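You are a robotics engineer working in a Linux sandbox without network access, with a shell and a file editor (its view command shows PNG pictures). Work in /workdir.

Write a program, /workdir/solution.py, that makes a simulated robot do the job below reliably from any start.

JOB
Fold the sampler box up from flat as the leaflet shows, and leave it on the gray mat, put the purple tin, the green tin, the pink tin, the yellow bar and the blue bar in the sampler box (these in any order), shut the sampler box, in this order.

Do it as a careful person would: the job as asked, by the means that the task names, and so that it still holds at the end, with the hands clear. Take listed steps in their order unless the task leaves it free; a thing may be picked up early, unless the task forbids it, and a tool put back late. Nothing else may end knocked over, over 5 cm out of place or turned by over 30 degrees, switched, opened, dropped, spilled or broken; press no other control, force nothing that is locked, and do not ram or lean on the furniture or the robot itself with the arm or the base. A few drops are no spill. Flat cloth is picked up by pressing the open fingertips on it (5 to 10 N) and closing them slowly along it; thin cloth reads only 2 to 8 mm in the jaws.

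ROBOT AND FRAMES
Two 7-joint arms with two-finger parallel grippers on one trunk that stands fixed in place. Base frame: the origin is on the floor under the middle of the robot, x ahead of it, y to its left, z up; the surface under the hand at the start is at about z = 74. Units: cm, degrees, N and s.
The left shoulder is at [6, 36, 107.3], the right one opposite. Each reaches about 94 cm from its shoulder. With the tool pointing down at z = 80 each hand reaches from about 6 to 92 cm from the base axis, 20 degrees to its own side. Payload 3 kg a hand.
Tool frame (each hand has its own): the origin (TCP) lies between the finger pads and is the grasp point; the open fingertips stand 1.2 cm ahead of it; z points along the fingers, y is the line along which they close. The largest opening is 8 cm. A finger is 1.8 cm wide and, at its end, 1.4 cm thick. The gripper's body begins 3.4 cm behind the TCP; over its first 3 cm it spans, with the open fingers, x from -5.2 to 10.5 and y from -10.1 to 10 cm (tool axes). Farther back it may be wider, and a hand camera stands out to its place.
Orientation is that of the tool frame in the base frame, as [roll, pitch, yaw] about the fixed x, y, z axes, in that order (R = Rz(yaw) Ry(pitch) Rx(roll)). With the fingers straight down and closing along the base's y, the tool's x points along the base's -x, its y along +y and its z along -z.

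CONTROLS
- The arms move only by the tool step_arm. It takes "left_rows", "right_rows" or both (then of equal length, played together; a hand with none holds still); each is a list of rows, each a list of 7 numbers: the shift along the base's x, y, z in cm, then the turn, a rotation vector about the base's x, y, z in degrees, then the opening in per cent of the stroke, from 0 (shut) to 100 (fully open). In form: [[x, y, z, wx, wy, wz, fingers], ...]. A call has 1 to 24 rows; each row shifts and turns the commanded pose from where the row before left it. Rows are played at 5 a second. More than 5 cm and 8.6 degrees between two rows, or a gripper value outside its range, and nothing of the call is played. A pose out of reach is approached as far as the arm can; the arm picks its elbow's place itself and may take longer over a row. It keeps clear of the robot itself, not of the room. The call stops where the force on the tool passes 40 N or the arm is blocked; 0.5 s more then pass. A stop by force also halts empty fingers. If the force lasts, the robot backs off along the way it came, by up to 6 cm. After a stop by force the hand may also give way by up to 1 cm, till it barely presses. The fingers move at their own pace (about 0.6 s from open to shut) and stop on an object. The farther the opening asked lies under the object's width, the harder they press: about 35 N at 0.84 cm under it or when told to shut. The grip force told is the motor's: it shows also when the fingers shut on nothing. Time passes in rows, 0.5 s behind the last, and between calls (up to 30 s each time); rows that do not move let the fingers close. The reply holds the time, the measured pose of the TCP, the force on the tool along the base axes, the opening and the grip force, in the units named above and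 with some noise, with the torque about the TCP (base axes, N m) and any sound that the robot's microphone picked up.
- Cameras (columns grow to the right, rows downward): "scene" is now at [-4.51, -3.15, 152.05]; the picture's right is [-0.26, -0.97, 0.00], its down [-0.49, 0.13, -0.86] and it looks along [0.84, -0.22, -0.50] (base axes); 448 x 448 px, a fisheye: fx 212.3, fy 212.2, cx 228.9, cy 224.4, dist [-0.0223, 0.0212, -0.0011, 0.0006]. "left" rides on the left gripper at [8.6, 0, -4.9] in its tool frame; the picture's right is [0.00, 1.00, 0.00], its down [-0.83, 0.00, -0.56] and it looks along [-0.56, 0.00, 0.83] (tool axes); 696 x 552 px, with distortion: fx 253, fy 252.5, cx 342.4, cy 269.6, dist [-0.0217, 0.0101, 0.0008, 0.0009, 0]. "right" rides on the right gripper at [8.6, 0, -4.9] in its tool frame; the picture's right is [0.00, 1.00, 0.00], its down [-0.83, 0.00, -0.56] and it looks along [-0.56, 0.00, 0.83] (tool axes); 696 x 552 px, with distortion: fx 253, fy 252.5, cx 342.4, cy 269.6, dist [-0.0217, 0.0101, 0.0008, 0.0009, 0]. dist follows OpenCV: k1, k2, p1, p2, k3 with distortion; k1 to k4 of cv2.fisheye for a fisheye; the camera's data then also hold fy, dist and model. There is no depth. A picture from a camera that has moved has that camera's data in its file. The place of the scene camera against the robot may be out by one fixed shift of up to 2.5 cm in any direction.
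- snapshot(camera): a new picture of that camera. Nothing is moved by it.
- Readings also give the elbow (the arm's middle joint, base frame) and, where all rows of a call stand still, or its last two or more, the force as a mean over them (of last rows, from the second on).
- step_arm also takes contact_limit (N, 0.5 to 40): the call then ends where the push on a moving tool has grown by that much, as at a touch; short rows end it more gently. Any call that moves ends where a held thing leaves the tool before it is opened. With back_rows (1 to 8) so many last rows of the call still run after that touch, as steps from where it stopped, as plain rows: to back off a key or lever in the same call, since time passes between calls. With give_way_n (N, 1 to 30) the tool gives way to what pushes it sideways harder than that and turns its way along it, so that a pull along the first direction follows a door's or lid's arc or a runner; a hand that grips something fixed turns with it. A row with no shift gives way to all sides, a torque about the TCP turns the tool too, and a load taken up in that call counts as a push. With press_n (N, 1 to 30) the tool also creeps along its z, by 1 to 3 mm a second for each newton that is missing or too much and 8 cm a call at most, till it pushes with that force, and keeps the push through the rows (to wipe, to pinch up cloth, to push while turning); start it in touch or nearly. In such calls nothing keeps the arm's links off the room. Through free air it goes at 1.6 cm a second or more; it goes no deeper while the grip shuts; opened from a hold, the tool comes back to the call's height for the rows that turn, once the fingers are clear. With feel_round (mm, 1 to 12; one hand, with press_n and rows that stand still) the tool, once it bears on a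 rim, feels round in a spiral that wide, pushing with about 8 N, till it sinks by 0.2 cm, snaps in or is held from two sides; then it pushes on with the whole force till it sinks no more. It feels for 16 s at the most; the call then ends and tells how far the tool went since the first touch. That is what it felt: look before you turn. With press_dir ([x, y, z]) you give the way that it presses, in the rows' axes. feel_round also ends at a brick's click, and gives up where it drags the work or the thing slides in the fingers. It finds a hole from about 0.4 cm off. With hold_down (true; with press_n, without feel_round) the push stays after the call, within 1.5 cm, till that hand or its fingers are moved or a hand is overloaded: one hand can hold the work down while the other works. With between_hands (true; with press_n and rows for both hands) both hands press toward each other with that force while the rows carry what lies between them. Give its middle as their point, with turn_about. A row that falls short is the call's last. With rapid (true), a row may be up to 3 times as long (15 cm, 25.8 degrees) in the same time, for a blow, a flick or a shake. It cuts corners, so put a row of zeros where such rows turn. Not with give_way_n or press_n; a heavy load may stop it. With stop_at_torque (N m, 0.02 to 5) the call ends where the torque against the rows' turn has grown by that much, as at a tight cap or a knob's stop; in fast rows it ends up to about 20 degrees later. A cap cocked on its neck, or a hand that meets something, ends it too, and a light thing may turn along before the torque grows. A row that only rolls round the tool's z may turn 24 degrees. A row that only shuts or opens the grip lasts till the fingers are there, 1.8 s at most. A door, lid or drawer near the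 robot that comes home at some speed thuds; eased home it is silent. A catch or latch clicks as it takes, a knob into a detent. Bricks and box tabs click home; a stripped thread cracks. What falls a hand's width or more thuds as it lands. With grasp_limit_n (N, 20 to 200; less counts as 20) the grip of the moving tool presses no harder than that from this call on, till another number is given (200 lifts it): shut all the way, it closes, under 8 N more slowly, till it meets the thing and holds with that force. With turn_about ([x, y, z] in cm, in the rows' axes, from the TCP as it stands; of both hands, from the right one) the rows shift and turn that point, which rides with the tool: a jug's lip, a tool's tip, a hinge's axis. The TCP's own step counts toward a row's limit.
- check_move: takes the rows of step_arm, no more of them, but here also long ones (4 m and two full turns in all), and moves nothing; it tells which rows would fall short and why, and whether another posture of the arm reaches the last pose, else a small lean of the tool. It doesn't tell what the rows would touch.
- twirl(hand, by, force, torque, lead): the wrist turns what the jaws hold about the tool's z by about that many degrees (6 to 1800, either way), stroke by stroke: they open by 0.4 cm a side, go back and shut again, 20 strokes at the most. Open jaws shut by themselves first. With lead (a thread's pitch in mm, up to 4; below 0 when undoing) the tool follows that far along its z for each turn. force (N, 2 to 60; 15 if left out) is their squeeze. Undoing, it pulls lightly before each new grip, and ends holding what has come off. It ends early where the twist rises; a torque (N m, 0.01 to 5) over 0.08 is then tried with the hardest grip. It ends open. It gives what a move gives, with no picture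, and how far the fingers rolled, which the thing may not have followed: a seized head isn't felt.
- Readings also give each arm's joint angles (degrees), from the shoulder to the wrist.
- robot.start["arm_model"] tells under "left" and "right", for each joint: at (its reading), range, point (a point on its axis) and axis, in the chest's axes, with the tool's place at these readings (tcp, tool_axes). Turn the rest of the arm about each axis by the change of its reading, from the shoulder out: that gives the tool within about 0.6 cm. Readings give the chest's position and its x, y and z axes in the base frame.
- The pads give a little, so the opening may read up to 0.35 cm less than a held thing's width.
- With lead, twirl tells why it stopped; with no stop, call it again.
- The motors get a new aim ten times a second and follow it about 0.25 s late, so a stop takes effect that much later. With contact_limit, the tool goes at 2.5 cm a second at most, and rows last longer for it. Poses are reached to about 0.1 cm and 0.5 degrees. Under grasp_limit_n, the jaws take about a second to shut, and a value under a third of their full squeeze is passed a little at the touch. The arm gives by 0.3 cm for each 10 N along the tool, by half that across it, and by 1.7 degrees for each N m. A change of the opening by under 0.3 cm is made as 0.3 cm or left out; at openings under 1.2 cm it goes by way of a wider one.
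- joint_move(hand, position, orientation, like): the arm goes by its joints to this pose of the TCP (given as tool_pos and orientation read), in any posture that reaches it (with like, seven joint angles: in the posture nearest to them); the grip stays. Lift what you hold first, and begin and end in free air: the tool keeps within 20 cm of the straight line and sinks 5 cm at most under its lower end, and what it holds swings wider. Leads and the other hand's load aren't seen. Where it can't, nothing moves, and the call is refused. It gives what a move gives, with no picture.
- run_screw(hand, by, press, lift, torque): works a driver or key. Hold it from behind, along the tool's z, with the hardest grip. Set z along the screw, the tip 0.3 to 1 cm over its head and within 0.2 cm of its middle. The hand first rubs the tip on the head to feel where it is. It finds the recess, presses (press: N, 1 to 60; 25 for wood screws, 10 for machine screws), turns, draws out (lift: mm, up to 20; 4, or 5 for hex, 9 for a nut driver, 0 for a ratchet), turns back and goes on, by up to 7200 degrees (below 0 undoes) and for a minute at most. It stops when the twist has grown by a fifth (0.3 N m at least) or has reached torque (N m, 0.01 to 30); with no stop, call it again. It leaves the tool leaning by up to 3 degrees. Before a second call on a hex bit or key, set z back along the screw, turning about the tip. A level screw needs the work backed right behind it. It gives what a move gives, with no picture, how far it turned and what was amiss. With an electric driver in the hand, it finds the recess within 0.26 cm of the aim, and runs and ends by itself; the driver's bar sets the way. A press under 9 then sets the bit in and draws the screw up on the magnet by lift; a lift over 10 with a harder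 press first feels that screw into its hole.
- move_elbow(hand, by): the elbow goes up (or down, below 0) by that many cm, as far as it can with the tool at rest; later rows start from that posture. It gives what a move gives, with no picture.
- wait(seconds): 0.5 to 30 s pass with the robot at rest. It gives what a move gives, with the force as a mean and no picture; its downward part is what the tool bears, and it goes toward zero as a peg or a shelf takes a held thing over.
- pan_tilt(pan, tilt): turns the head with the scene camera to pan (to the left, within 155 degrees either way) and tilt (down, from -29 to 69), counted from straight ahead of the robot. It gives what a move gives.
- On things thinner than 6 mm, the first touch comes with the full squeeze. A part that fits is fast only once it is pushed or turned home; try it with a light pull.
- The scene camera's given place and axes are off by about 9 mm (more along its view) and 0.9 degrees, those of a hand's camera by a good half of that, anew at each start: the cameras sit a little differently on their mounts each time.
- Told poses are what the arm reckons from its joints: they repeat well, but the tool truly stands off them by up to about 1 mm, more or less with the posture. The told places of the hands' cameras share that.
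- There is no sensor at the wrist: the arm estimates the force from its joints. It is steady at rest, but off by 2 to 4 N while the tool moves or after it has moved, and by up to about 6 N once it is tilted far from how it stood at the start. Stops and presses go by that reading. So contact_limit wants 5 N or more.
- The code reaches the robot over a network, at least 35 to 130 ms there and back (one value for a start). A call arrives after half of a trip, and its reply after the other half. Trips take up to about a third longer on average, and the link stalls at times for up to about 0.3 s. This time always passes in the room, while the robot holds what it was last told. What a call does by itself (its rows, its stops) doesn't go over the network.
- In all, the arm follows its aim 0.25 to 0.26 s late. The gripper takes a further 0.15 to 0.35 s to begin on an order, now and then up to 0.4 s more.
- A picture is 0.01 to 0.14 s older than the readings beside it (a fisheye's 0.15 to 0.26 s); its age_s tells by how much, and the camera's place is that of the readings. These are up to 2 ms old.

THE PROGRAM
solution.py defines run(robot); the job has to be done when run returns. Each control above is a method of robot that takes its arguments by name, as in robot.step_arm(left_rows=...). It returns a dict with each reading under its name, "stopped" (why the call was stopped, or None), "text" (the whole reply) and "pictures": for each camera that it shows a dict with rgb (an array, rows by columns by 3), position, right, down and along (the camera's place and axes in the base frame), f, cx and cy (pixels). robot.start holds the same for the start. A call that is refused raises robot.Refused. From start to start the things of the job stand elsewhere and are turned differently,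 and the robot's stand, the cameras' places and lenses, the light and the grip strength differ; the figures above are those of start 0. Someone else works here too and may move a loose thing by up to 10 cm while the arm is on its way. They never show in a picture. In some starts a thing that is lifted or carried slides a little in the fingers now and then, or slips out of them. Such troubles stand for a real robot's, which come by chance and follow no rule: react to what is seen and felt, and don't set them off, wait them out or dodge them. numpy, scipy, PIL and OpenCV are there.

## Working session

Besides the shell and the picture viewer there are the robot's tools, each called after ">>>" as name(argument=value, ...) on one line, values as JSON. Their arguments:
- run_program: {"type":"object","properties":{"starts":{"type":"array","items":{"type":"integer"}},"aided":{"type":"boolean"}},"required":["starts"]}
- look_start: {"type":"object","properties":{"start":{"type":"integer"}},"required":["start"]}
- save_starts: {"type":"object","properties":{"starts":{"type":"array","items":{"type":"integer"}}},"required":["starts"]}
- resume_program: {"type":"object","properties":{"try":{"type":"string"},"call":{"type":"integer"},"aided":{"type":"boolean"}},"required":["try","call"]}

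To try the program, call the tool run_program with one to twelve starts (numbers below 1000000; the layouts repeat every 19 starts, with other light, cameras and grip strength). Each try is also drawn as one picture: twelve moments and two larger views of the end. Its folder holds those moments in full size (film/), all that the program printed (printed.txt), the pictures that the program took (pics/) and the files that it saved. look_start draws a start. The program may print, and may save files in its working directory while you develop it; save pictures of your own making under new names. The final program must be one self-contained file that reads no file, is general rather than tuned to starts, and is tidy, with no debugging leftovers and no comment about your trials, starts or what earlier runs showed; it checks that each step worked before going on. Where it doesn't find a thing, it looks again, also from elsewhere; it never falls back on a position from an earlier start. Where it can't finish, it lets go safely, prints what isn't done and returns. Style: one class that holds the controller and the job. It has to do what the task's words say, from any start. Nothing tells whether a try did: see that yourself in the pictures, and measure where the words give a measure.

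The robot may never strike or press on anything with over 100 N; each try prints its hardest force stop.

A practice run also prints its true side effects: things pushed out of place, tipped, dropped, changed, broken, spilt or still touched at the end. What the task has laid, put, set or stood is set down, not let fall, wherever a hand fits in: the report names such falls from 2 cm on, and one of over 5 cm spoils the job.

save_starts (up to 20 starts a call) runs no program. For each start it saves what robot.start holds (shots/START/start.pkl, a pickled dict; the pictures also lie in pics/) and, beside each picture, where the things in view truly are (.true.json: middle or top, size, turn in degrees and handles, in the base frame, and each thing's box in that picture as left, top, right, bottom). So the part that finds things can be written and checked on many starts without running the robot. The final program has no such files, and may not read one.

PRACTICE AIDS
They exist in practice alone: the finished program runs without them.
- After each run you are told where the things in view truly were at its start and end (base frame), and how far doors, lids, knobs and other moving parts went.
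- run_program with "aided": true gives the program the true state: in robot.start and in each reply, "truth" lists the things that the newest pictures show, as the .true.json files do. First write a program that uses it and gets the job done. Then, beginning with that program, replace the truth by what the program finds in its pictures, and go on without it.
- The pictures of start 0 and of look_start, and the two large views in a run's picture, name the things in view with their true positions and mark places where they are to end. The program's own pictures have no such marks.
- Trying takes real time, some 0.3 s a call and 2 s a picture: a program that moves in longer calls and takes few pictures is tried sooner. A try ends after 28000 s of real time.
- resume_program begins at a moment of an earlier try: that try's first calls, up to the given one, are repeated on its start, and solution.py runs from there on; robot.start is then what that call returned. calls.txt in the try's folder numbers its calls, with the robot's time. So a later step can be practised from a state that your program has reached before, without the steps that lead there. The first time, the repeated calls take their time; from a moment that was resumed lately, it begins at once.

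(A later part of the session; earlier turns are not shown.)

>>> run_program(starts=[124,110,111,112,113,114,115,116,117,118], aided=false)

```text
start 124: the program ran to its end; ended at 695 s after 426 calls; force stops 0; side effects: none; picture: runs/072_start124/film.png
truly, at the start (base frame, cm): sampler box middle [58.9, -17.3, 74.2], turned -155.0 degrees; gray mat top [62.1, -11.0, 74.0], turned -90.0 degrees; purple tin middle [63.0, 24.7, 75.9], turned 111.0 degrees; sampler box inside top [58.9, -17.4, 74.3], turned -155.0 degrees; green tin middle [71.4, 28.0, 75.9], turned 111.0 degrees; pink tin middle [79.8, 31.2, 75.9], turned 111.0 degrees; yellow bar middle [69.5, 19.1, 75.9], turned 111.0 degrees; blue bar middle [78.8, 22.7, 75.9], turned 111.0 degrees; cream prep board middle [72.8, 24.5, 74.5], turned 111.0 degrees; sampler box back wall middle [63.2, -26.5, 74.2], turned to -0.0 degrees (shut 90.0, open 0.0); sampler box right side middle [48.2, -22.3, 74.2], turned to -0.0 degrees (shut 90.0, open 0.0); sampler box right back ear middle [52.6, -31.5, 74.2], turned to 0.0 degrees (shut 90.0, open 0.0); sampler box left side middle [69.5, -12.3, 74.2], turned to -0.0 degrees (shut 90.0, open 0.0); sampler box left back ear middle [73.8, -21.5, 74.2], turned to 0.0 degrees (shut 90.0, open 0.0); sampler box front wall middle [54.5, -8.1, 74.2], turned to -0.0 degrees (shut 90.0, open 0.0); sampler box lid middle [67.4, -35.4, 74.2], turned to 0.0 degrees (shut 90.0, open 0.0)
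truly, at the end (base frame, cm): sampler box wall top middle [58.4, -6.8, 79.4], turned to 88.1 degrees (shut 90.0, open 0.0); sampler box front wall middle [58.4, -6.5, 76.8], turned to 89.5 degrees (shut 90.0, open 0.0); sampler box lid flap middle [58.4, -7.5, 77.3], turned to 88.7 degrees (shut 90.0, open 0.0); sampler box lid middle [58.2, -14.6, 79.4], turned to 91.2 degrees (shut 90.0, open 0.0); sampler box right side middle [49.1, -13.9, 76.8], turned to 89.2 degrees (shut 90.0, open 0.0); sampler box left side middle [67.4, -14.2, 76.8], turned to 89.2 degrees (shut 90.0, open 0.0); sampler box back wall middle [58.1, -21.7, 76.8], turned to 88.4 degrees (shut 90.0, open 0.0); guest towel middle [79.6, -60.2, 75.9], its own corners [[74.0, -49.3, 74.3], [72.4, -63.2, 75.9], [68.6, -71.2, 74.7], [81.5, -50.6, 79.0]], 33% lying open; cream prep board middle [72.8, 24.5, 74.5], turned 111.0 degrees; box leaflet middle [90.1, -11.0, 87.3], turned -90.0 degrees
truly, parts that move: sampler box back wall turns from 90 (shut) to 0 (open) degrees: -0 at the start, -0.8 to 90.7 on the way, 88.4 at the end; sampler box right side turns from 90 (shut) to 0 (open) degrees: -0 at the start, -0.1 to 142.1 on the way, 89.2 at the end; sampler box right back ear turns from 90 (shut) to 0 (open) degrees: 0 at the start, -12.8 to 172 on the way, 96.7 at the end; sampler box left side turns from 90 (shut) to 0 (open) degrees: -0 at the start, -0 to 140.1 on the way, 89.2 at the end; sampler box left back ear turns from 90 (shut) to 0 (open) degrees: 0 at the start, -8.5 to 172 on the way, 96.7 at the end; sampler box front wall turns from 90 (shut) to 0 (open) degrees: -0 at the start, -0 to 90.6 on the way, 89.5 at the end; sampler box lid turns from 90 (shut) to 0 (open)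 degrees: 0 at the start, -0.1 to 91.2 on the way, 91.2 at the end; sampler box right lid wing turns from 90 (shut) to 0 (open) degrees: 0 at the start, 0 to 169.5 on the way, 95 at the end
fold the near side: a pose is out of reach
fold the near side: a pose is out of reach
pack the purple tin: stopped in row 7 (left hand): the held thing left the tool; the commanded pose is now the measured one
The box is folded, packed and shut.

start 110: the program ran to its end; ended at 676 s after 422 calls; force stops 0; side effects: none; picture: runs/072_start110/film.png
truly, at the start (base frame, cm): sampler box middle [59.2, -16.1, 74.2], turned -171.0 degrees; gray mat top [57.1, -11.0, 74.0], turned -90.0 degrees; purple tin middle [60.4, 15.4, 75.9], turned -115.0 degrees; sampler box inside top [59.2, -16.3, 74.3], turned -171.0 degrees; green tin middle [52.3, 19.2, 75.9], turned -115.0 degrees; pink tin middle [44.1, 23.1, 75.9], turned -115.0 degrees; yellow bar middle [60.0, 24.0, 75.9], turned -115.0 degrees; blue bar middle [51.0, 28.3, 75.9], turned -115.0 degrees; sampler box right side middle [47.5, -18.0, 74.2], turned to -0.0 degrees (shut 90.0, open 0.0); cream prep board middle [53.8, 22.6, 74.5], turned -115.0 degrees; sampler box right back ear middle [49.2, -28.0, 74.2], turned to 0.0 degrees (shut 90.0, open 0.0); sampler box right front ear middle [45.9, -7.9, 74.2], turned to -0.0 degrees (shut 90.0, open 0.0); sampler box back wall middle [60.8, -26.2, 74.2], turned to -0.0 degrees (shut 90.0, open 0.0); sampler box front wall middle [57.5, -6.1, 74.2], turned to -0.0 degrees (shut 90.0, open 0.0); sampler box right lid wing middle [51.8, -37.9, 74.2], turned to 0.0 degrees (shut 90.0, open 0.0); sampler box wall top middle [57.1, -3.2,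 74.2], turned to -0.0 degrees (shut 90.0, open 0.0)
truly, at the end (base frame, cm): sampler box wall top middle [57.8, -5.3, 79.4], turned to 88.0 degrees (shut 90.0, open 0.0); sampler box front wall middle [57.8, -5.1, 76.8], turned to 89.5 degrees (shut 90.0, open 0.0); sampler box lid flap middle [57.9, -6.1, 77.3], turned to 87.7 degrees (shut 90.0, open 0.0); sampler box inner wall middle [57.9, -5.7, 76.8], turned to 91.2 degrees (shut 90.0, open 0.0); sampler box lid middle [58.0, -13.3, 79.4], turned to 92.0 degrees (shut 90.0, open 0.0); sampler box right side middle [48.8, -12.8, 76.8], turned to 89.2 degrees (shut 90.0, open 0.0); sampler box left side middle [67.1, -12.5, 76.8], turned to 89.2 degrees (shut 90.0, open 0.0); sampler box back wall middle [58.1, -20.3, 76.8], turned to 87.7 degrees (shut 90.0, open 0.0); guest towel middle [74.6, -60.3, 75.9], its own corners [[69.0, -49.4, 74.3], [67.4, -63.2, 75.9], [63.6, -71.2, 74.7], [76.4, -50.6, 79.0]], 33% lying open; cream prep board middle [53.8, 22.6, 74.5], turned -115.0 degrees; box leaflet middle [85.1, -11.0, 87.3], turned -90.0 degrees
truly, parts that move: sampler box right side turns from 90 (shut) to 0 (open) degrees: -0 at the start, -0 to 141.7 on the way, 89.2 at the end; sampler box right back ear turns from 90 (shut) to 0 (open) degrees: 0 at the start, -11.9 to 172 on the way, 89.5 at the end; sampler box right front ear turns from 90 (shut) to 0 (open) degrees: -0 at the start, -12 to 172 on the way, 89.6 at the end; sampler box back wall turns from 90 (shut) to 0 (open) degrees: -0 at the start, -0.1 to 90.6 on the way, 87.7 at the end; sampler box front wall turns from 90 (shut) to 0 (open) degrees: -0 at the start, -0 to 90.6 on the way, 89.5 at the end; sampler box right lid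 wing turns from 90 (shut) to 0 (open) degrees: 0 at the start, 0 to 168.1 on the way, 94 at the end; sampler box wall top turns from 90 (shut) to 0 (open) degrees: -0 at the start, -0.1 to 98.5 on the way, 88 at the end; sampler box lid turns from 90 (shut) to 0 (open) degrees: 0 at the start, -0.5 to 92 on the way, 92 at the end
pack the green tin: stopped in row 14 (left hand): the held thing left the tool; the commanded pose is now the measured one
pack the blue bar: stopped in row 3 (left hand): the held thing left the tool; the commanded pose is now the measured one
The box is folded, packed and shut.

start 111: the program ran to its end; ended at 172 s after 129 calls; force stops 0; side effects: none; picture: runs/072_start111/film.png
truly, at the start (base frame, cm): sampler box middle [60.3, -7.4, 74.2], turned -164.0 degrees; gray mat top [67.1, -6.0, 74.0], turned -90.0 degrees; purple tin middle [73.9, 38.8, 75.9], turned -10.0 degrees; sampler box inside top [60.4, -7.5, 74.3], turned -164.0 degrees; green tin middle [72.3, 29.9, 75.9], turned -10.0 degrees; pink tin middle [70.7, 21.1, 75.9], turned -10.0 degrees; yellow bar middle [65.7, 36.2, 75.9], turned -10.0 degrees; blue bar middle [63.9, 26.3, 75.9], turned -10.0 degrees; sampler box back wall middle [63.1, -17.2, 74.2], turned to -0.0 degrees (shut 90.0, open 0.0); sampler box left back ear middle [74.3, -14.0, 74.2], turned to 0.0 degrees (shut 90.0, open 0.0); sampler box lid middle [65.7, -26.6, 74.2], turned to 0.0 degrees (shut 90.0, open 0.0); sampler box right back ear middle [51.7, -20.3, 74.2], turned to 0.0 degrees (shut 90.0, open 0.0); sampler box left side middle [71.7, -4.2, 74.2], turned to -0.0 degrees (shut 90.0, open 0.0); sampler box right side middle [49.0, -10.5, 74.2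], turned to 0.0 degrees (shut 90.0, open 0.0); sampler box left lid wing middle [76.1, -24.1, 74.2], turned to 0.0 degrees (shut 90.0, open 0.0); sampler box right lid wing middle [55.4, -29.8, 74.2], turned to 0.0 degrees (shut 90.0, open 0.0)
truly, at the end (base frame, cm): sampler box middle [57.7, -8.2, 74.2], turned -179.0 degrees; gray mat top [67.1, -6.0, 74.0], turned -90.0 degrees; purple tin middle [73.9, 38.8, 75.9], turned -10.0 degrees; sampler box inside top [57.7, -8.4, 74.3], turned -179.0 degrees; green tin middle [72.3, 29.9, 75.9], turned -10.0 degrees; pink tin middle [70.7, 21.1, 75.9], turned -10.0 degrees; yellow bar middle [65.7, 36.2, 75.9], turned -10.0 degrees; blue bar middle [63.9, 26.3, 75.9], turned -10.0 degrees; sampler box front wall middle [57.5, 2.0, 74.2], turned to 0.0 degrees (shut 90.0, open 0.0); sampler box wall top middle [57.4, 4.9, 74.2], turned to -0.1 degrees (shut 90.0, open 0.0); sampler box lid middle [58.1, -28.2, 74.2], turned to -0.0 degrees (shut 90.0, open 0.0); sampler box inner wall middle [57.4, 7.8, 74.2], turned to -0.0 degrees (shut 90.0, open 0.0); sampler box right front ear middle [48.0, 1.8, 76.7], turned to -0.2 degrees (shut 90.0, open 0.0); sampler box lid flap middle [58.2, -37.5, 74.2], turned to 0.0 degrees (shut 90.0, open 0.0); sampler box left lid wing middle [68.8, -28.3, 74.2], turned to 0.0 degrees (shut 90.0, open 0.0); sampler box right lid wing middle [47.3, -28.7, 74.2], turned to 0.0 degrees (shut 90.0, open 0.0)
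truly, parts that move: sampler box back wall turns from 90 (shut) to 0 (open) degrees: -0 at the start, -0 to -0 on the way, 0 at the end; sampler box left back ear turns from 90 (shut) to 0 (open) degrees: 0 at the start, 0 to 1.2 on the way, 1.2 at the end; sampler box lid turns from 90 (shut) to 0 (open) degrees: 0 at the start, 0 to 0 on the way, -0 at the end; sampler box right back ear turns from 90 (shut) to 0 (open) degrees: 0 at the start, -12.9 to 0.1 on the way, -0.2 at the end; sampler box left side turns from 90 (shut) to 0 (open) degrees: -0 at the start, -0 to -0 on the way, 0 at the end; sampler box right side turns from 90 (shut) to 0 (open) degrees: 0 at the start, 0 to 142.2 on the way, 81.6 at the end; sampler box left lid wing turns from 90 (shut) to 0 (open) degrees: 0 at the start, 0 to 0 on the way, 0 at the end; sampler box right lid wing turns from 90 (shut) to 0 (open) degrees: 0 at the start, 0 to 0 on the way, 0 at the end
fold the near side: the box is not as it was
fold the near side: the box is not as it was
fold the near side: a pose is out of reach
fold the near side: the box is not as it was
fold the near side: a pose is out of reach
Not done: "fold the near side" and the steps after it (it did not work in 6 tries).

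start 112: the program ran to its end; ended at 629 s after 391 calls; force stops 1, the hardest at 40 N; side effects: none; picture: runs/072_start112/film.png
truly, at the start (base frame, cm): sampler box middle [59.0, -12.3, 74.2], turned -173.0 degrees; gray mat top [57.1, -11.0, 74.0], turned -90.0 degrees; purple tin middle [53.9, 22.3, 75.9], turned 129.0 degrees; sampler box inside top [59.0, -12.4, 74.3], turned -173.0 degrees; green tin middle [61.0, 27.9, 75.9], turned 129.0 degrees; pink tin middle [68.0, 33.5, 75.9], turned 129.0 degrees; yellow bar middle [61.8, 18.9, 75.9], turned 129.0 degrees; blue bar middle [69.6, 25.1, 75.9], turned 129.0 degrees; cream prep board middle [63.3, 25.0, 74.5], turned 129.0 degrees; sampler box back wall middle [60.3, -22.4, 74.2], turned to -0.0 degrees (shut 90.0, open 0.0); sampler box lid middle [61.6, -32.1, 74.2], turned to 0.0 degrees (shut 90.0, open 0.0); sampler box right back ear middle [48.7, -23.9, 74.2], turned to 0.0 degrees (shut 90.0, open 0.0); sampler box inner wall middle [56.9, 3.6, 74.2], turned to -0.0 degrees (shut 90.0, open 0.0); sampler box left back ear middle [71.9, -20.8, 74.2], turned to 0.0 degrees (shut 90.0, open 0.0); sampler box right lid wing middle [51.0, -33.8, 74.2], turned to 0.0 degrees (shut 90.0, open 0.0); sampler box left lid wing middle [72.3, -31.0, 74.2], turned to 0.0 degrees (shut 90.0, open 0.0)
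truly, at the end (base frame, cm): sampler box wall top middle [57.6, -5.4, 79.4], turned to 88.2 degrees (shut 90.0, open 0.0); sampler box lid flap middle [57.6, -6.1, 77.3], turned to 88.1 degrees (shut 90.0, open 0.0); sampler box front wall middle [57.6, -5.1, 76.8], turned to 89.5 degrees (shut 90.0, open 0.0); sampler box inner wall middle [57.6, -5.7, 76.8], turned to 91.0 degrees (shut 90.0, open 0.0); sampler box lid middle [57.8, -13.3, 79.4], turned to 91.7 degrees (shut 90.0, open 0.0); sampler box right lid wing middle [49.2, -13.2, 77.4], turned to 94.0 degrees (shut 90.0, open 0.0); sampler box left side middle [66.9, -12.5, 76.8], turned to 89.2 degrees (shut 90.0, open 0.0); sampler box right side middle [48.6, -12.9, 76.8], turned to 89.2 degrees (shut 90.0, open 0.0); sampler box back wall middle [58.0, -20.4, 76.8], turned to 88.1 degrees (shut 90.0, open 0.0); guest towel middle [74.6, -60.2, 75.9], its own corners [[69.0, -49.3, 74.3], [67.4, -63.2, 75.9], [63.6, -71.2, 74.7], [76.5, -50.6, 79.0]], 33% lying open; cream prep board middle [63.3, 25.0, 74.5], turned 129.0 degrees; box leaflet middle [85.1, -11.0, 87.3], turned -90.0 degrees
truly, parts that move: sampler box back wall turns from 90 (shut) to 0 (open) degrees: -0 at the start, -0.1 to 90.6 on the way, 88.1 at the end; sampler box lid turns from 90 (shut) to 0 (open) degrees: 0 at the start, -0.6 to 91.7 on the way, 91.7 at the end; sampler box right back ear turns from 90 (shut) to 0 (open) degrees: 0 at the start, -13.9 to 172 on the way, 92.1 at the end; sampler box inner wall turns from 90 (shut) to 0 (open) degrees: -0 at the start, -0 to 107.7 on the way, 91 at the end; sampler box left back ear turns from 90 (shut) to 0 (open) degrees: 0 at the start, -9.6 to 172 on the way, 92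 at the end; sampler box right lid wing turns from 90 (shut) to 0 (open) degrees: 0 at the start, 0 to 167.6 on the way, 94 at the end; sampler box left lid wing turns from 90 (shut) to 0 (open) degrees: 0 at the start, 0 to 169.2 on the way, 94.7 at the end; sampler box lid flap turns from 90 (shut) to 0 (open) degrees: 0 at the start, 0 to 123.7 on the way, 88.1 at the end
The box is folded, packed and shut.

start 113: the program ran to its end; ended at 624 s after 383 calls; force stops 0; side effects: none; picture: runs/072_start113/film.png
truly, at the start (base frame, cm): sampler box middle [60.6, -6.0, 74.2], turned -173.0 degrees; gray mat top [62.1, -11.0, 74.0], turned -90.0 degrees; purple tin middle [57.4, 36.3, 75.9], turned 1.0 degrees; sampler box inside top [60.6, -6.1, 74.3], turned -173.0 degrees; green tin middle [57.6, 27.3, 75.9], turned 1.0 degrees; pink tin middle [57.8, 18.3, 75.9], turned 1.0 degrees; yellow bar middle [49.9, 32.2, 75.9], turned 1.0 degrees; blue bar middle [50.1, 22.2, 75.9], turned 1.0 degrees; sampler box right side middle [48.9, -7.3, 74.2], turned to -0.0 degrees (shut 90.0, open 0.0); sampler box right front ear middle [47.8, 2.8, 74.2], turned to -0.0 degrees (shut 90.0, open 0.0); sampler box right back ear middle [50.1, -17.4, 74.2], turned to 0.0 degrees (shut 90.0, open 0.0); cream prep board middle [53.9, 27.2, 74.5], turned 1.0 degrees; sampler box front wall middle [59.4, 4.2, 74.2], turned to -0.0 degrees (shut 90.0, open 0.0); sampler box back wall middle [61.7, -16.1, 74.2], turned to -0.0 degrees (shut 90.0, open 0.0); sampler box wall top middle [59.1, 7.0, 74.2], turned to -0.0 degrees (shut 90.0, open 0.0); sampler box inner wall middle [58.8, 9.9, 74.2], turned to -0.0 degrees (shut 90.0, open 0.0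)
truly, at the end (base frame, cm): sampler box middle [58.7, -12.6, 74.2], turned -180.0 degrees; sampler box wall top middle [58.7, -5.3, 79.4], turned to 88.1 degrees (shut 90.0, open 0.0); sampler box lid flap middle [58.7, -6.0, 77.3], turned to 87.9 degrees (shut 90.0, open 0.0); sampler box front wall middle [58.7, -5.0, 76.8], turned to 89.5 degrees (shut 90.0, open 0.0); sampler box lid middle [58.7, -13.2, 79.5], turned to 91.8 degrees (shut 90.0, open 0.0); sampler box left side middle [67.9, -12.6, 76.8], turned to 89.2 degrees (shut 90.0, open 0.0); sampler box right side middle [49.5, -12.6, 76.8], turned to 89.2 degrees (shut 90.0, open 0.0); sampler box back wall middle [58.7, -20.3, 76.8], turned to 87.6 degrees (shut 90.0, open 0.0); guest towel middle [79.6, -60.2, 75.9], its own corners [[74.0, -49.3, 74.3], [72.4, -63.2, 75.9], [68.6, -71.2, 74.7], [81.5, -50.6, 79.0]], 33% lying open; cream prep board middle [53.9, 27.2, 74.5], turned 1.0 degrees; box leaflet middle [90.1, -11.0, 87.3], turned -90.0 degrees
truly, parts that move: sampler box right side turns from 90 (shut) to 0 (open) degrees: -0 at the start, -0 to 142.9 on the way, 89.2 at the end; sampler box right front ear turns from 90 (shut) to 0 (open) degrees: -0 at the start, -14.3 to 172 on the way, 89.6 at the end; sampler box right back ear turns from 90 (shut) to 0 (open) degrees: 0 at the start, -14.2 to 172 on the way, 89.5 at the end; sampler box front wall turns from 90 (shut) to 0 (open) degrees: -0 at the start, -0 to 90.5 on the way, 89.5 at the end; sampler box back wall turns from 90 (shut) to 0 (open) degrees: -0 at the start, -0.7 to 90.6 on the way, 87.6 at the end; sampler box wall top turns from 90 (shut) to 0 (open) degrees: -0 at the start, -0.1 to 97.6 on the way, 88.1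 at the end; sampler box inner wall turns from 90 (shut) to 0 (open) degrees: -0 at the start, -0 to 107.2 on the way, 91.1 at the end; sampler box lid flap turns from 90 (shut) to 0 (open) degrees: 0 at the start, 0 to 124.4 on the way, 87.9 at the end
The box is folded, packed and shut.

start 114: the program ran to its end; ended at 708 s after 433 calls; force stops 0; side effects: none; picture: runs/072_start114/film.png
truly, at the start (base frame, cm): sampler box middle [57.6, -7.1, 74.2], turned -158.0 degrees; gray mat top [62.1, -11.0, 74.0], turned -90.0 degrees; purple tin middle [60.6, 37.3, 75.9], turned 34.0 degrees; sampler box inside top [57.7, -7.2, 74.3], turned -158.0 degrees; green tin middle [65.7, 29.9, 75.9], turned 34.0 degrees; pink tin middle [70.7, 22.4, 75.9], turned 34.0 degrees; yellow bar middle [56.6, 29.8, 75.9], turned 34.0 degrees; blue bar middle [62.2, 21.5, 75.9], turned 34.0 degrees; sampler box left back ear middle [72.3, -12.2, 74.2], turned to 0.0 degrees (shut 90.0, open 0.0); box leaflet middle [90.1, -11.0, 87.3], turned -90.0 degrees; sampler box left side middle [68.6, -2.8, 74.2], turned to 0.0 degrees (shut 90.0, open 0.0); sampler box back wall middle [61.4, -16.6, 74.2], turned to -0.0 degrees (shut 90.0, open 0.0); sampler box left lid wing middle [75.1, -22.0, 74.2], turned to 0.0 degrees (shut 90.0, open 0.0); sampler box lid middle [65.0, -25.6, 74.2], turned to 0.0 degrees (shut 90.0, open 0.0); sampler box left front ear middle [64.8, 6.7, 74.2], turned to -0.0 degrees (shut 90.0, open 0.0); sampler box front wall middle [53.9, 2.4, 74.2], turned to -0.0 degrees (shut 90.0, open 0.0)
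truly, at the end (base frame, cm): sampler box wall top middle [57.9, -5.6, 79.4], turned to 88.4 degrees (shut 90.0, open 0.0); sampler box front wall middle [57.9, -5.3, 76.8], turned to 89.5 degrees (shut 90.0, open 0.0); sampler box lid flap middle [57.9, -6.3, 77.3], turned to 88.0 degrees (shut 90.0, open 0.0); sampler box lid middle [58.2, -13.5, 79.4], turned to 91.8 degrees (shut 90.0, open 0.0); sampler box right side middle [49.0, -13.2, 76.8], turned to 89.2 degrees (shut 90.0, open 0.0); sampler box left side middle [67.3, -12.6, 76.8], turned to 89.2 degrees (shut 90.0, open 0.0); sampler box back wall middle [58.4, -20.6, 76.8], turned to 87.8 degrees (shut 90.0, open 0.0); guest towel middle [79.6, -60.3, 75.9], its own corners [[74.0, -49.4, 74.3], [72.4, -63.2, 75.9], [68.6, -71.2, 74.7], [81.4, -50.6, 79.0]], 33% lying open; cream prep board middle [62.6, 27.8, 74.5], turned 34.0 degrees; box leaflet middle [90.1, -11.0, 87.3], turned -90.0 degrees
truly, parts that move: sampler box left back ear turns from 90 (shut) to 0 (open) degrees: 0 at the start, -9.1 to 172 on the way, 91.8 at the end; sampler box left side turns from 90 (shut) to 0 (open) degrees: 0 at the start, 0 to 140.4 on the way, 89.2 at the end; sampler box back wall turns from 90 (shut) to 0 (open) degrees: -0 at the start, -0.4 to 90.6 on the way, 87.8 at the end; sampler box left lid wing turns from 90 (shut) to 0 (open) degrees: 0 at the start, 0 to 172 on the way, 97.3 at the end; sampler box lid turns from 90 (shut) to 0 (open) degrees: 0 at the start, -0.6 to 91.8 on the way, 91.8 at the end; sampler box left front ear turns from 90 (shut) to 0 (open) degrees: -0 at the start, -9.2 to 172 on the way, 89.6 at the end; sampler box front wall turns from 90 (shut) to 0 (open) degrees: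 -0 at the start, -0 to 90.5 on the way, 89.5 at the end; sampler box right lid wing turns from 90 (shut) to 0 (open) degrees: 0 at the start, 0 to 168.5 on the way, 94.6 at the end
fold the near side: a pose is out of reach
fold the near side: a pose is out of reach
fold the near side: a pose is out of reach
The box is folded, packed and shut.

start 115: the program ran to its end; ended at 749 s after 436 calls; force stops 0; side effects: none; picture: runs/072_start115/film.png
truly, at the start (base frame, cm): sampler box middle [63.4, -13.1, 74.2], turned -176.0 degrees; gray mat top [62.1, -11.0, 74.0], turned -90.0 degrees; purple tin middle [78.3, 31.3, 75.9], turned -42.0 degrees; sampler box inside top [63.4, -13.3, 74.3], turned -176.0 degrees; green tin middle [72.2, 24.6, 75.9], turned -42.0 degrees; pink tin middle [66.1, 18.0, 75.9], turned -42.0 degrees; yellow bar middle [70.0, 33.5, 75.9], turned -42.0 degrees; blue bar middle [63.2, 26.1, 75.9], turned -42.0 degrees; sampler box right side middle [51.6, -14.0, 74.2], turned to -0.0 degrees (shut 90.0, open 0.0); sampler box right front ear middle [50.9, -3.9, 74.2], turned to -0.0 degrees (shut 90.0, open 0.0); sampler box front wall middle [62.6, -3.0, 74.2], turned to -0.0 degrees (shut 90.0, open 0.0); sampler box right back ear middle [52.4, -24.1, 74.2], turned to 0.0 degrees (shut 90.0, open 0.0); sampler box wall top middle [62.4, -0.1, 74.2], turned to -0.0 degrees (shut 90.0, open 0.0); sampler box back wall middle [64.1, -23.3, 74.2], turned to -0.0 degrees (shut 90.0, open 0.0); sampler box inner wall middle [62.1, 2.8, 74.2], turned to -0.0 degrees (shut 90.0, open 0.0); sampler box left side middle [75.1, -12.2, 74.2], turned to -0.0 degrees (shut 90.0, open 0.0)
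truly, at the end (base frame, cm): sampler box middle [58.6, -12.8, 74.2], turned -180.0 degrees; sampler box wall top middle [58.6, -5.5, 79.4], turned to 88.6 degrees (shut 90.0, open 0.0); sampler box front wall middle [58.6, -5.2, 76.8], turned to 89.5 degrees (shut 90.0, open 0.0); sampler box lid flap middle [58.6, -6.2, 77.2], turned to 87.4 degrees (shut 90.0, open 0.0); sampler box inner wall middle [58.6, -5.8, 76.8], turned to 90.6 degrees (shut 90.0, open 0.0); sampler box lid middle [58.6, -13.4, 79.4], turned to 92.3 degrees (shut 90.0, open 0.0); sampler box left side middle [67.8, -12.7, 76.8], turned to 89.3 degrees (shut 90.0, open 0.0); sampler box right side middle [49.4, -12.8, 76.8], turned to 89.3 degrees (shut 90.0, open 0.0); sampler box back wall middle [58.7, -20.4, 76.8], turned to 87.7 degrees (shut 90.0, open 0.0); guest towel middle [79.6, -60.2, 75.9], its own corners [[74.0, -49.3, 74.3], [72.4, -63.2, 75.9], [68.6, -71.2, 74.7], [81.5, -50.6, 79.0]], 33% lying open; cream prep board middle [69.5, 27.1, 74.5], turned -42.0 degrees; box leaflet middle [90.1, -11.0, 87.3], turned -90.0 degrees
truly, parts that move: sampler box right side turns from 90 (shut) to 0 (open) degrees: -0 at the start, -0 to 141.5 on the way, 89.3 at the end; sampler box right front ear turns from 90 (shut) to 0 (open) degrees: -0 at the start, -11.6 to 172 on the way, 89.6 at the end; sampler box front wall turns from 90 (shut) to 0 (open) degrees: -0 at the start, -0 to 90.6 on the way, 89.5 at the end; sampler box right back ear turns from 90 (shut) to 0 (open) degrees: 0 at the start, -11.5 to 172 on the way, 89.5 at the end; sampler box wall top turns from 90 (shut) to 0 (open) degrees: -0 at the start, -0.1 to 98.3 on the way, 88.6 at the end; sampler box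 back wall turns from 90 (shut) to 0 (open) degrees: -0 at the start, -0.3 to 90.6 on the way, 87.7 at the end; sampler box inner wall turns from 90 (shut) to 0 (open) degrees: -0 at the start, -1 to 107.2 on the way, 90.6 at the end; sampler box left side turns from 90 (shut) to 0 (open) degrees: -0 at the start, -0 to 140 on the way, 89.3 at the end
fold the front: the box is not as it was
pack the purple tin: the fingers missed the purple tin
The box is folded, packed and shut.

start 116: the program ran to its end; ended at 733 s after 436 calls; force stops 0; side effects: none; picture: runs/072_start116/film.png
truly, at the start (base frame, cm): sampler box middle [63.7, -1.5, 74.2], turned 172.0 degrees; gray mat top [62.1, -1.0, 74.0], turned -90.0 degrees; purple tin middle [74.1, 40.3, 75.9], turned -54.0 degrees; sampler box inside top [63.7, -1.7, 74.3], turned 172.0 degrees; green tin middle [66.8, 35.0, 75.9], turned -54.0 degrees; pink tin middle [59.6, 29.6, 75.9], turned -54.0 degrees; yellow bar middle [66.4, 44.0, 75.9], turned -54.0 degrees; blue bar middle [58.3, 38.1, 75.9], turned -54.0 degrees; sampler box right back ear middle [50.8, -10.0, 74.2], turned to 0.0 degrees (shut 90.0, open 0.0); sampler box right side middle [52.1, 0.0, 74.2], turned to -0.0 degrees (shut 90.0, open 0.0); sampler box right lid wing middle [50.4, -20.2, 74.2], turned to 0.0 degrees (shut 90.0, open 0.0); sampler box back wall middle [62.4, -11.6, 74.2], turned to -0.0 degrees (shut 90.0, open 0.0); sampler box right front ear middle [53.4, 10.1, 74.2], turned to -0.0 degrees (shut 90.0, open 0.0); sampler box lid middle [61.1, -21.3, 74.2], turned to 0.0 degrees (shut 90.0, open 0.0); sampler box front wall middle [65.1, 8.6, 74.2], turned to -0.0 degrees (shut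 90.0, open 0.0); sampler box wall top middle [65.5, 11.5, 74.2], turned to -0.0 degrees (shut 90.0, open 0.0)
truly, at the end (base frame, cm): sampler box wall top middle [58.1, 2.0, 79.4], turned to 88.0 degrees (shut 90.0, open 0.0); sampler box lid flap middle [58.1, 1.3, 77.3], turned to 87.9 degrees (shut 90.0, open 0.0); sampler box front wall middle [58.0, 2.3, 76.8], turned to 89.5 degrees (shut 90.0, open 0.0); sampler box lid middle [58.7, -5.9, 79.5], turned to 91.9 degrees (shut 90.0, open 0.0); sampler box left side middle [67.8, -4.6, 76.8], turned to 89.2 degrees (shut 90.0, open 0.0); sampler box right side middle [49.5, -6.0, 76.8], turned to 89.2 degrees (shut 90.0, open 0.0); sampler box back wall middle [59.2, -12.9, 76.8], turned to 87.7 degrees (shut 90.0, open 0.0); guest towel middle [79.6, -50.2, 75.9], its own corners [[74.0, -39.3, 74.3], [72.4, -53.2, 75.9], [68.6, -61.2, 74.7], [81.5, -40.6, 79.0]], 33% lying open; cream prep board middle [64.6, 37.9, 74.5], turned -54.0 degrees; box leaflet middle [90.1, -1.0, 87.3], turned -90.0 degrees
truly, parts that move: sampler box right back ear turns from 90 (shut) to 0 (open) degrees: 0 at the start, -9.2 to 172 on the way, 89.5 at the end; sampler box right side turns from 90 (shut) to 0 (open) degrees: -0 at the start, -0 to 140.4 on the way, 89.2 at the end; sampler box right lid wing turns from 90 (shut) to 0 (open) degrees: 0 at the start, 0 to 168.8 on the way, 94.8 at the end; sampler box back wall turns from 90 (shut) to 0 (open) degrees: -0 at the start, -0.1 to 90.6 on the way, 87.7 at the end; sampler box right front ear turns from 90 (shut) to 0 (open) degrees: -0 at the start, -9.2 to 172 on the way, 89.6 at the end; sampler box lid turns from 90 (shut) to 0 (open) degrees: 0 at the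 start, -0.3 to 91.9 on the way, 91.9 at the end; sampler box front wall turns from 90 (shut) to 0 (open) degrees: -0 at the start, -0 to 90.5 on the way, 89.5 at the end; sampler box wall top turns from 90 (shut) to 0 (open) degrees: -0 at the start, -0.1 to 97.3 on the way, 88 at the end
fold the front: stopped in row 8 (left hand): the force on the tool changed by as much as was asked; the commanded pose now lies on the row's line, as far along as the tool got
fold the front: stopped in row 4 (left hand): the force on the tool changed by as much as was asked; the commanded pose now lies on the row's line, as far along as the tool got
The box is folded, packed and shut.

start 117: the program ran to its end; ended at 645 s after 396 calls; force stops 0; side effects: none; picture: runs/072_start117/film.png
truly, at the start (base frame, cm): sampler box middle [52.3, -12.8, 74.2], turned -179.0 degrees; gray mat top [52.1, -6.0, 74.0], turned -90.0 degrees; purple tin middle [62.1, 22.3, 75.9], turned -172.0 degrees; sampler box inside top [52.3, -12.9, 74.3], turned -179.0 degrees; green tin middle [60.9, 31.2, 75.9], turned -172.0 degrees; pink tin middle [59.6, 40.1, 75.9], turned -172.0 degrees; yellow bar middle [69.1, 27.3, 75.9], turned -172.0 degrees; blue bar middle [67.7, 37.2, 75.9], turned -172.0 degrees; sampler box back wall middle [52.5, -23.0, 74.2], turned to -0.0 degrees (shut 90.0, open 0.0); sampler box left side middle [64.0, -12.6, 74.2], turned to -0.0 degrees (shut 90.0, open 0.0); sampler box front wall middle [52.1, -2.6, 74.2], turned to -0.0 degrees (shut 90.0, open 0.0); sampler box right side middle [40.5, -13.0, 74.2], turned to -0.0 degrees (shut 90.0, open 0.0); sampler box left back ear middle [64.2, -22.7, 74.2], turned to 0.0 degrees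 (shut 90.0, open 0.0); sampler box wall top middle [52.1, 0.3, 74.2], turned to -0.0 degrees (shut 90.0, open 0.0); sampler box right back ear middle [40.7, -23.1, 74.2], turned to 0.0 degrees (shut 90.0, open 0.0); sampler box left front ear middle [63.8, -2.4, 74.2], turned to -0.0 degrees (shut 90.0, open 0.0)
truly, at the end (base frame, cm): sampler box middle [54.1, -8.0, 74.2], turned -177.0 degrees; sampler box wall top middle [53.7, -0.8, 79.4], turned to 88.4 degrees (shut 90.0, open 0.0); sampler box front wall middle [53.7, -0.5, 76.8], turned to 89.5 degrees (shut 90.0, open 0.0); sampler box lid flap middle [53.8, -1.5, 77.3], turned to 87.7 degrees (shut 90.0, open 0.0); sampler box lid middle [54.2, -8.7, 79.4], turned to 92.1 degrees (shut 90.0, open 0.0); sampler box left side middle [63.3, -7.5, 76.8], turned to 89.2 degrees (shut 90.0, open 0.0); sampler box right side middle [45.0, -8.6, 76.8], turned to 89.2 degrees (shut 90.0, open 0.0); guest towel middle [69.6, -55.3, 75.9], its own corners [[64.0, -44.4, 74.3], [62.4, -58.2, 75.9], [58.6, -66.2, 74.7], [71.4, -45.6, 79.0]], 33% lying open; sampler box back wall middle [54.6, -15.7, 76.8], turned to 87.7 degrees (shut 90.0, open 0.0); box leaflet middle [80.1, -6.0, 87.3], turned -90.0 degrees; cream prep board middle [64.5, 31.7, 74.5], turned -172.0 degrees
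truly, parts that move: sampler box back wall turns from 90 (shut) to 0 (open) degrees: -0 at the start, -0.2 to 90.6 on the way, 87.7 at the end; sampler box left side turns from 90 (shut) to 0 (open) degrees: -0 at the start, -0 to 140.7 on the way, 89.2 at the end; sampler box front wall turns from 90 (shut) to 0 (open) degrees: -0 at the start, -0 to 90.5 on the way, 89.5 at the end; sampler box right side turns from 90 (shut) to 0 (open) degrees: -0 at the start, -0 to 141.5 on the way, 89.2 at the end; sampler box left back ear turns from 90 (shut) to 0 (open) degrees: 0 at the start, -9.8 to 172 on the way, 89.5 at the end; sampler box wall top turns from 90 (shut) to 0 (open) degrees: -0 at the start, -0.1 to 98.2 on the way, 88.4 at the end; sampler box right back ear turns from 90 (shut) to 0 (open) degrees: 0 at the start, -11.5 to 172 on the way, 89.5 at the end; sampler box left front ear turns from 90 (shut) to 0 (open) degrees: -0 at the start, -9.9 to 172 on the way, 89.6 at the end
The box is folded, packed and shut.

start 118: the program ran to its end; ended at 691 s after 429 calls; force stops 0; side effects: none; picture: runs/072_start118/film.png
truly, at the start (base frame, cm): sampler box middle [51.2, -7.1, 74.2], turned 152.0 degrees; gray mat top [52.1, -1.0, 74.0], turned -90.0 degrees; purple tin middle [51.0, 32.4, 75.9], turned 132.0 degrees; sampler box inside top [51.1, -7.3, 74.3], turned 152.0 degrees; green tin middle [57.7, 38.4, 75.9], turned 132.0 degrees; pink tin middle [64.5, 44.4, 75.9], turned 132.0 degrees; yellow bar middle [59.0, 29.4, 75.9], turned 132.0 degrees; blue bar middle [66.5, 36.0, 75.9], turned 132.0 degrees; cream prep board middle [60.2, 35.6, 74.5], turned 132.0 degrees; sampler box right side middle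 [40.8, -1.7, 74.2], turned to 0.0 degrees (shut 90.0, open 0.0); sampler box back wall middle [46.5, -16.2, 74.2], turned to -0.0 degrees (shut 90.0, open 0.0); sampler box front wall middle [55.9, 1.9, 74.2], turned to -0.0 degrees (shut 90.0, open 0.0); sampler box right back ear middle [36.1, -10.7, 74.2], turned to 0.0 degrees (shut 90.0, open 0.0); sampler box right front ear middle [45.5, 7.3, 74.2], turned to -0.0 degrees (shut 90.0, open 0.0); sampler box wall top middle [57.3, 4.5, 74.2], turned to -0.0 degrees (shut 90.0, open 0.0); sampler box left side middle [61.6, -12.6, 74.2], turned to -0.0 degrees (shut 90.0, open 0.0)
truly, at the end (base frame, cm): sampler box middle [54.9, -2.8, 74.2], turned -178.0 degrees; sampler box wall top middle [54.7, 4.5, 79.4], turned to 88.3 degrees (shut 90.0, open 0.0); sampler box lid flap middle [54.7, 3.8, 77.4], turned to 88.4 degrees (shut 90.0, open 0.0); sampler box front wall middle [54.7, 4.8, 76.8], turned to 89.5 degrees (shut 90.0, open 0.0); sampler box lid middle [54.9, -3.4, 79.5], turned to 91.4 degrees (shut 90.0, open 0.0); sampler box left side middle [64.1, -2.5, 76.8], turned to 89.2 degrees (shut 90.0, open 0.0); sampler box right side middle [45.7, -3.1, 76.8], turned to 89.2 degrees (shut 90.0, open 0.0); guest towel middle [69.6, -50.2, 75.9], its own corners [[64.0, -39.3, 74.3], [62.4, -53.2, 75.9], [58.6, -61.2, 74.7], [71.5, -40.6, 79.0]], 33% lying open; sampler box back wall middle [55.1, -10.5, 76.8], turned to 88.0 degrees (shut 90.0, open 0.0); box leaflet middle [80.1, -1.0, 87.3], turned -90.0 degrees; cream prep board middle [60.2, 35.6, 74.5], turned 132.0 degrees
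truly, parts that move: sampler box right side turns from 90 (shut) to 0 (open) degrees: 0 at the start, 0 to 141.3 on the way, 89.2 at the end; sampler box back wall turns from 90 (shut) to 0 (open) degrees: -0 at the start, -0.2 to 90.6 on the way, 88 at the end; sampler box front wall turns from 90 (shut) to 0 (open) degrees: -0 at the start, -0 to 90.5 on the way, 89.5 at the end; sampler box right back ear turns from 90 (shut) to 0 (open) degrees: 0 at the start, -11 to 172 on the way, 89.6 at the end; sampler box right front ear turns from 90 (shut) to 0 (open) degrees: -0 at the start, -11.1 to 172 on the way, 89.6 at the end; sampler box wall top turns from 90 (shut) to 0 (open) degrees: -0 at the start, -0.1 to 96.9 on the way, 88.3 at the end; sampler box left side turns from 90 (shut) to 0 (open) degrees: -0 at the start, -0 to 140 on the way, 89.2 at the end; sampler box left lid wing turns from 90 (shut) to 0 (open) degrees: 0 at the start, 0 to 171.4 on the way, 96 at the end
pack the blue bar: the fingers missed the blue bar
The box is folded, packed and shut.
```

```bash
cd /workdir && ls && wc -l src/*.py && ls runs | tail -20
```

```text
__pycache__
aided.py
build.py
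colours.py
crops.py
data.py
dev.py
dims.py
drops.py
ed.py
final.py
final_068.py
job.py
kin.py
latch.py
lib.py
mock.py
packer.py
pics
runs
shots
sol_full.py
solution.py
src
src_053
src_056
src_059
src_066
stages.py
stages_045.py
start0
summ.py
summ2.py
t_agree.py
t_agree2.py
t_arm.py
t_arm2.py
t_arm3.py
t_bare.py
t_bare2.py
t_bare3.py
t_find.py
t_items.py
t_lie.py
t_mask.py
t_rev.py
t_scan.py
t_shine.py
tr.sh
track.py
vis.py
viz.py
   58 src/a_head.py
  145 src/b_motion.py
  346 src/c_vision.py
  295 src/d_steps.py
  175 src/e_items.py
  117 src/f_job.py
   92 src/model.py
 1228 total
068_start106
068_start107
068_start108
068_start109
069_start100
069_start102
069_start105
069_start108
070_start102
071_start100
072_start110
072_start111
072_start112
072_start113
072_start114
072_start115
072_start116
072_start117
072_start118
072_start124
```

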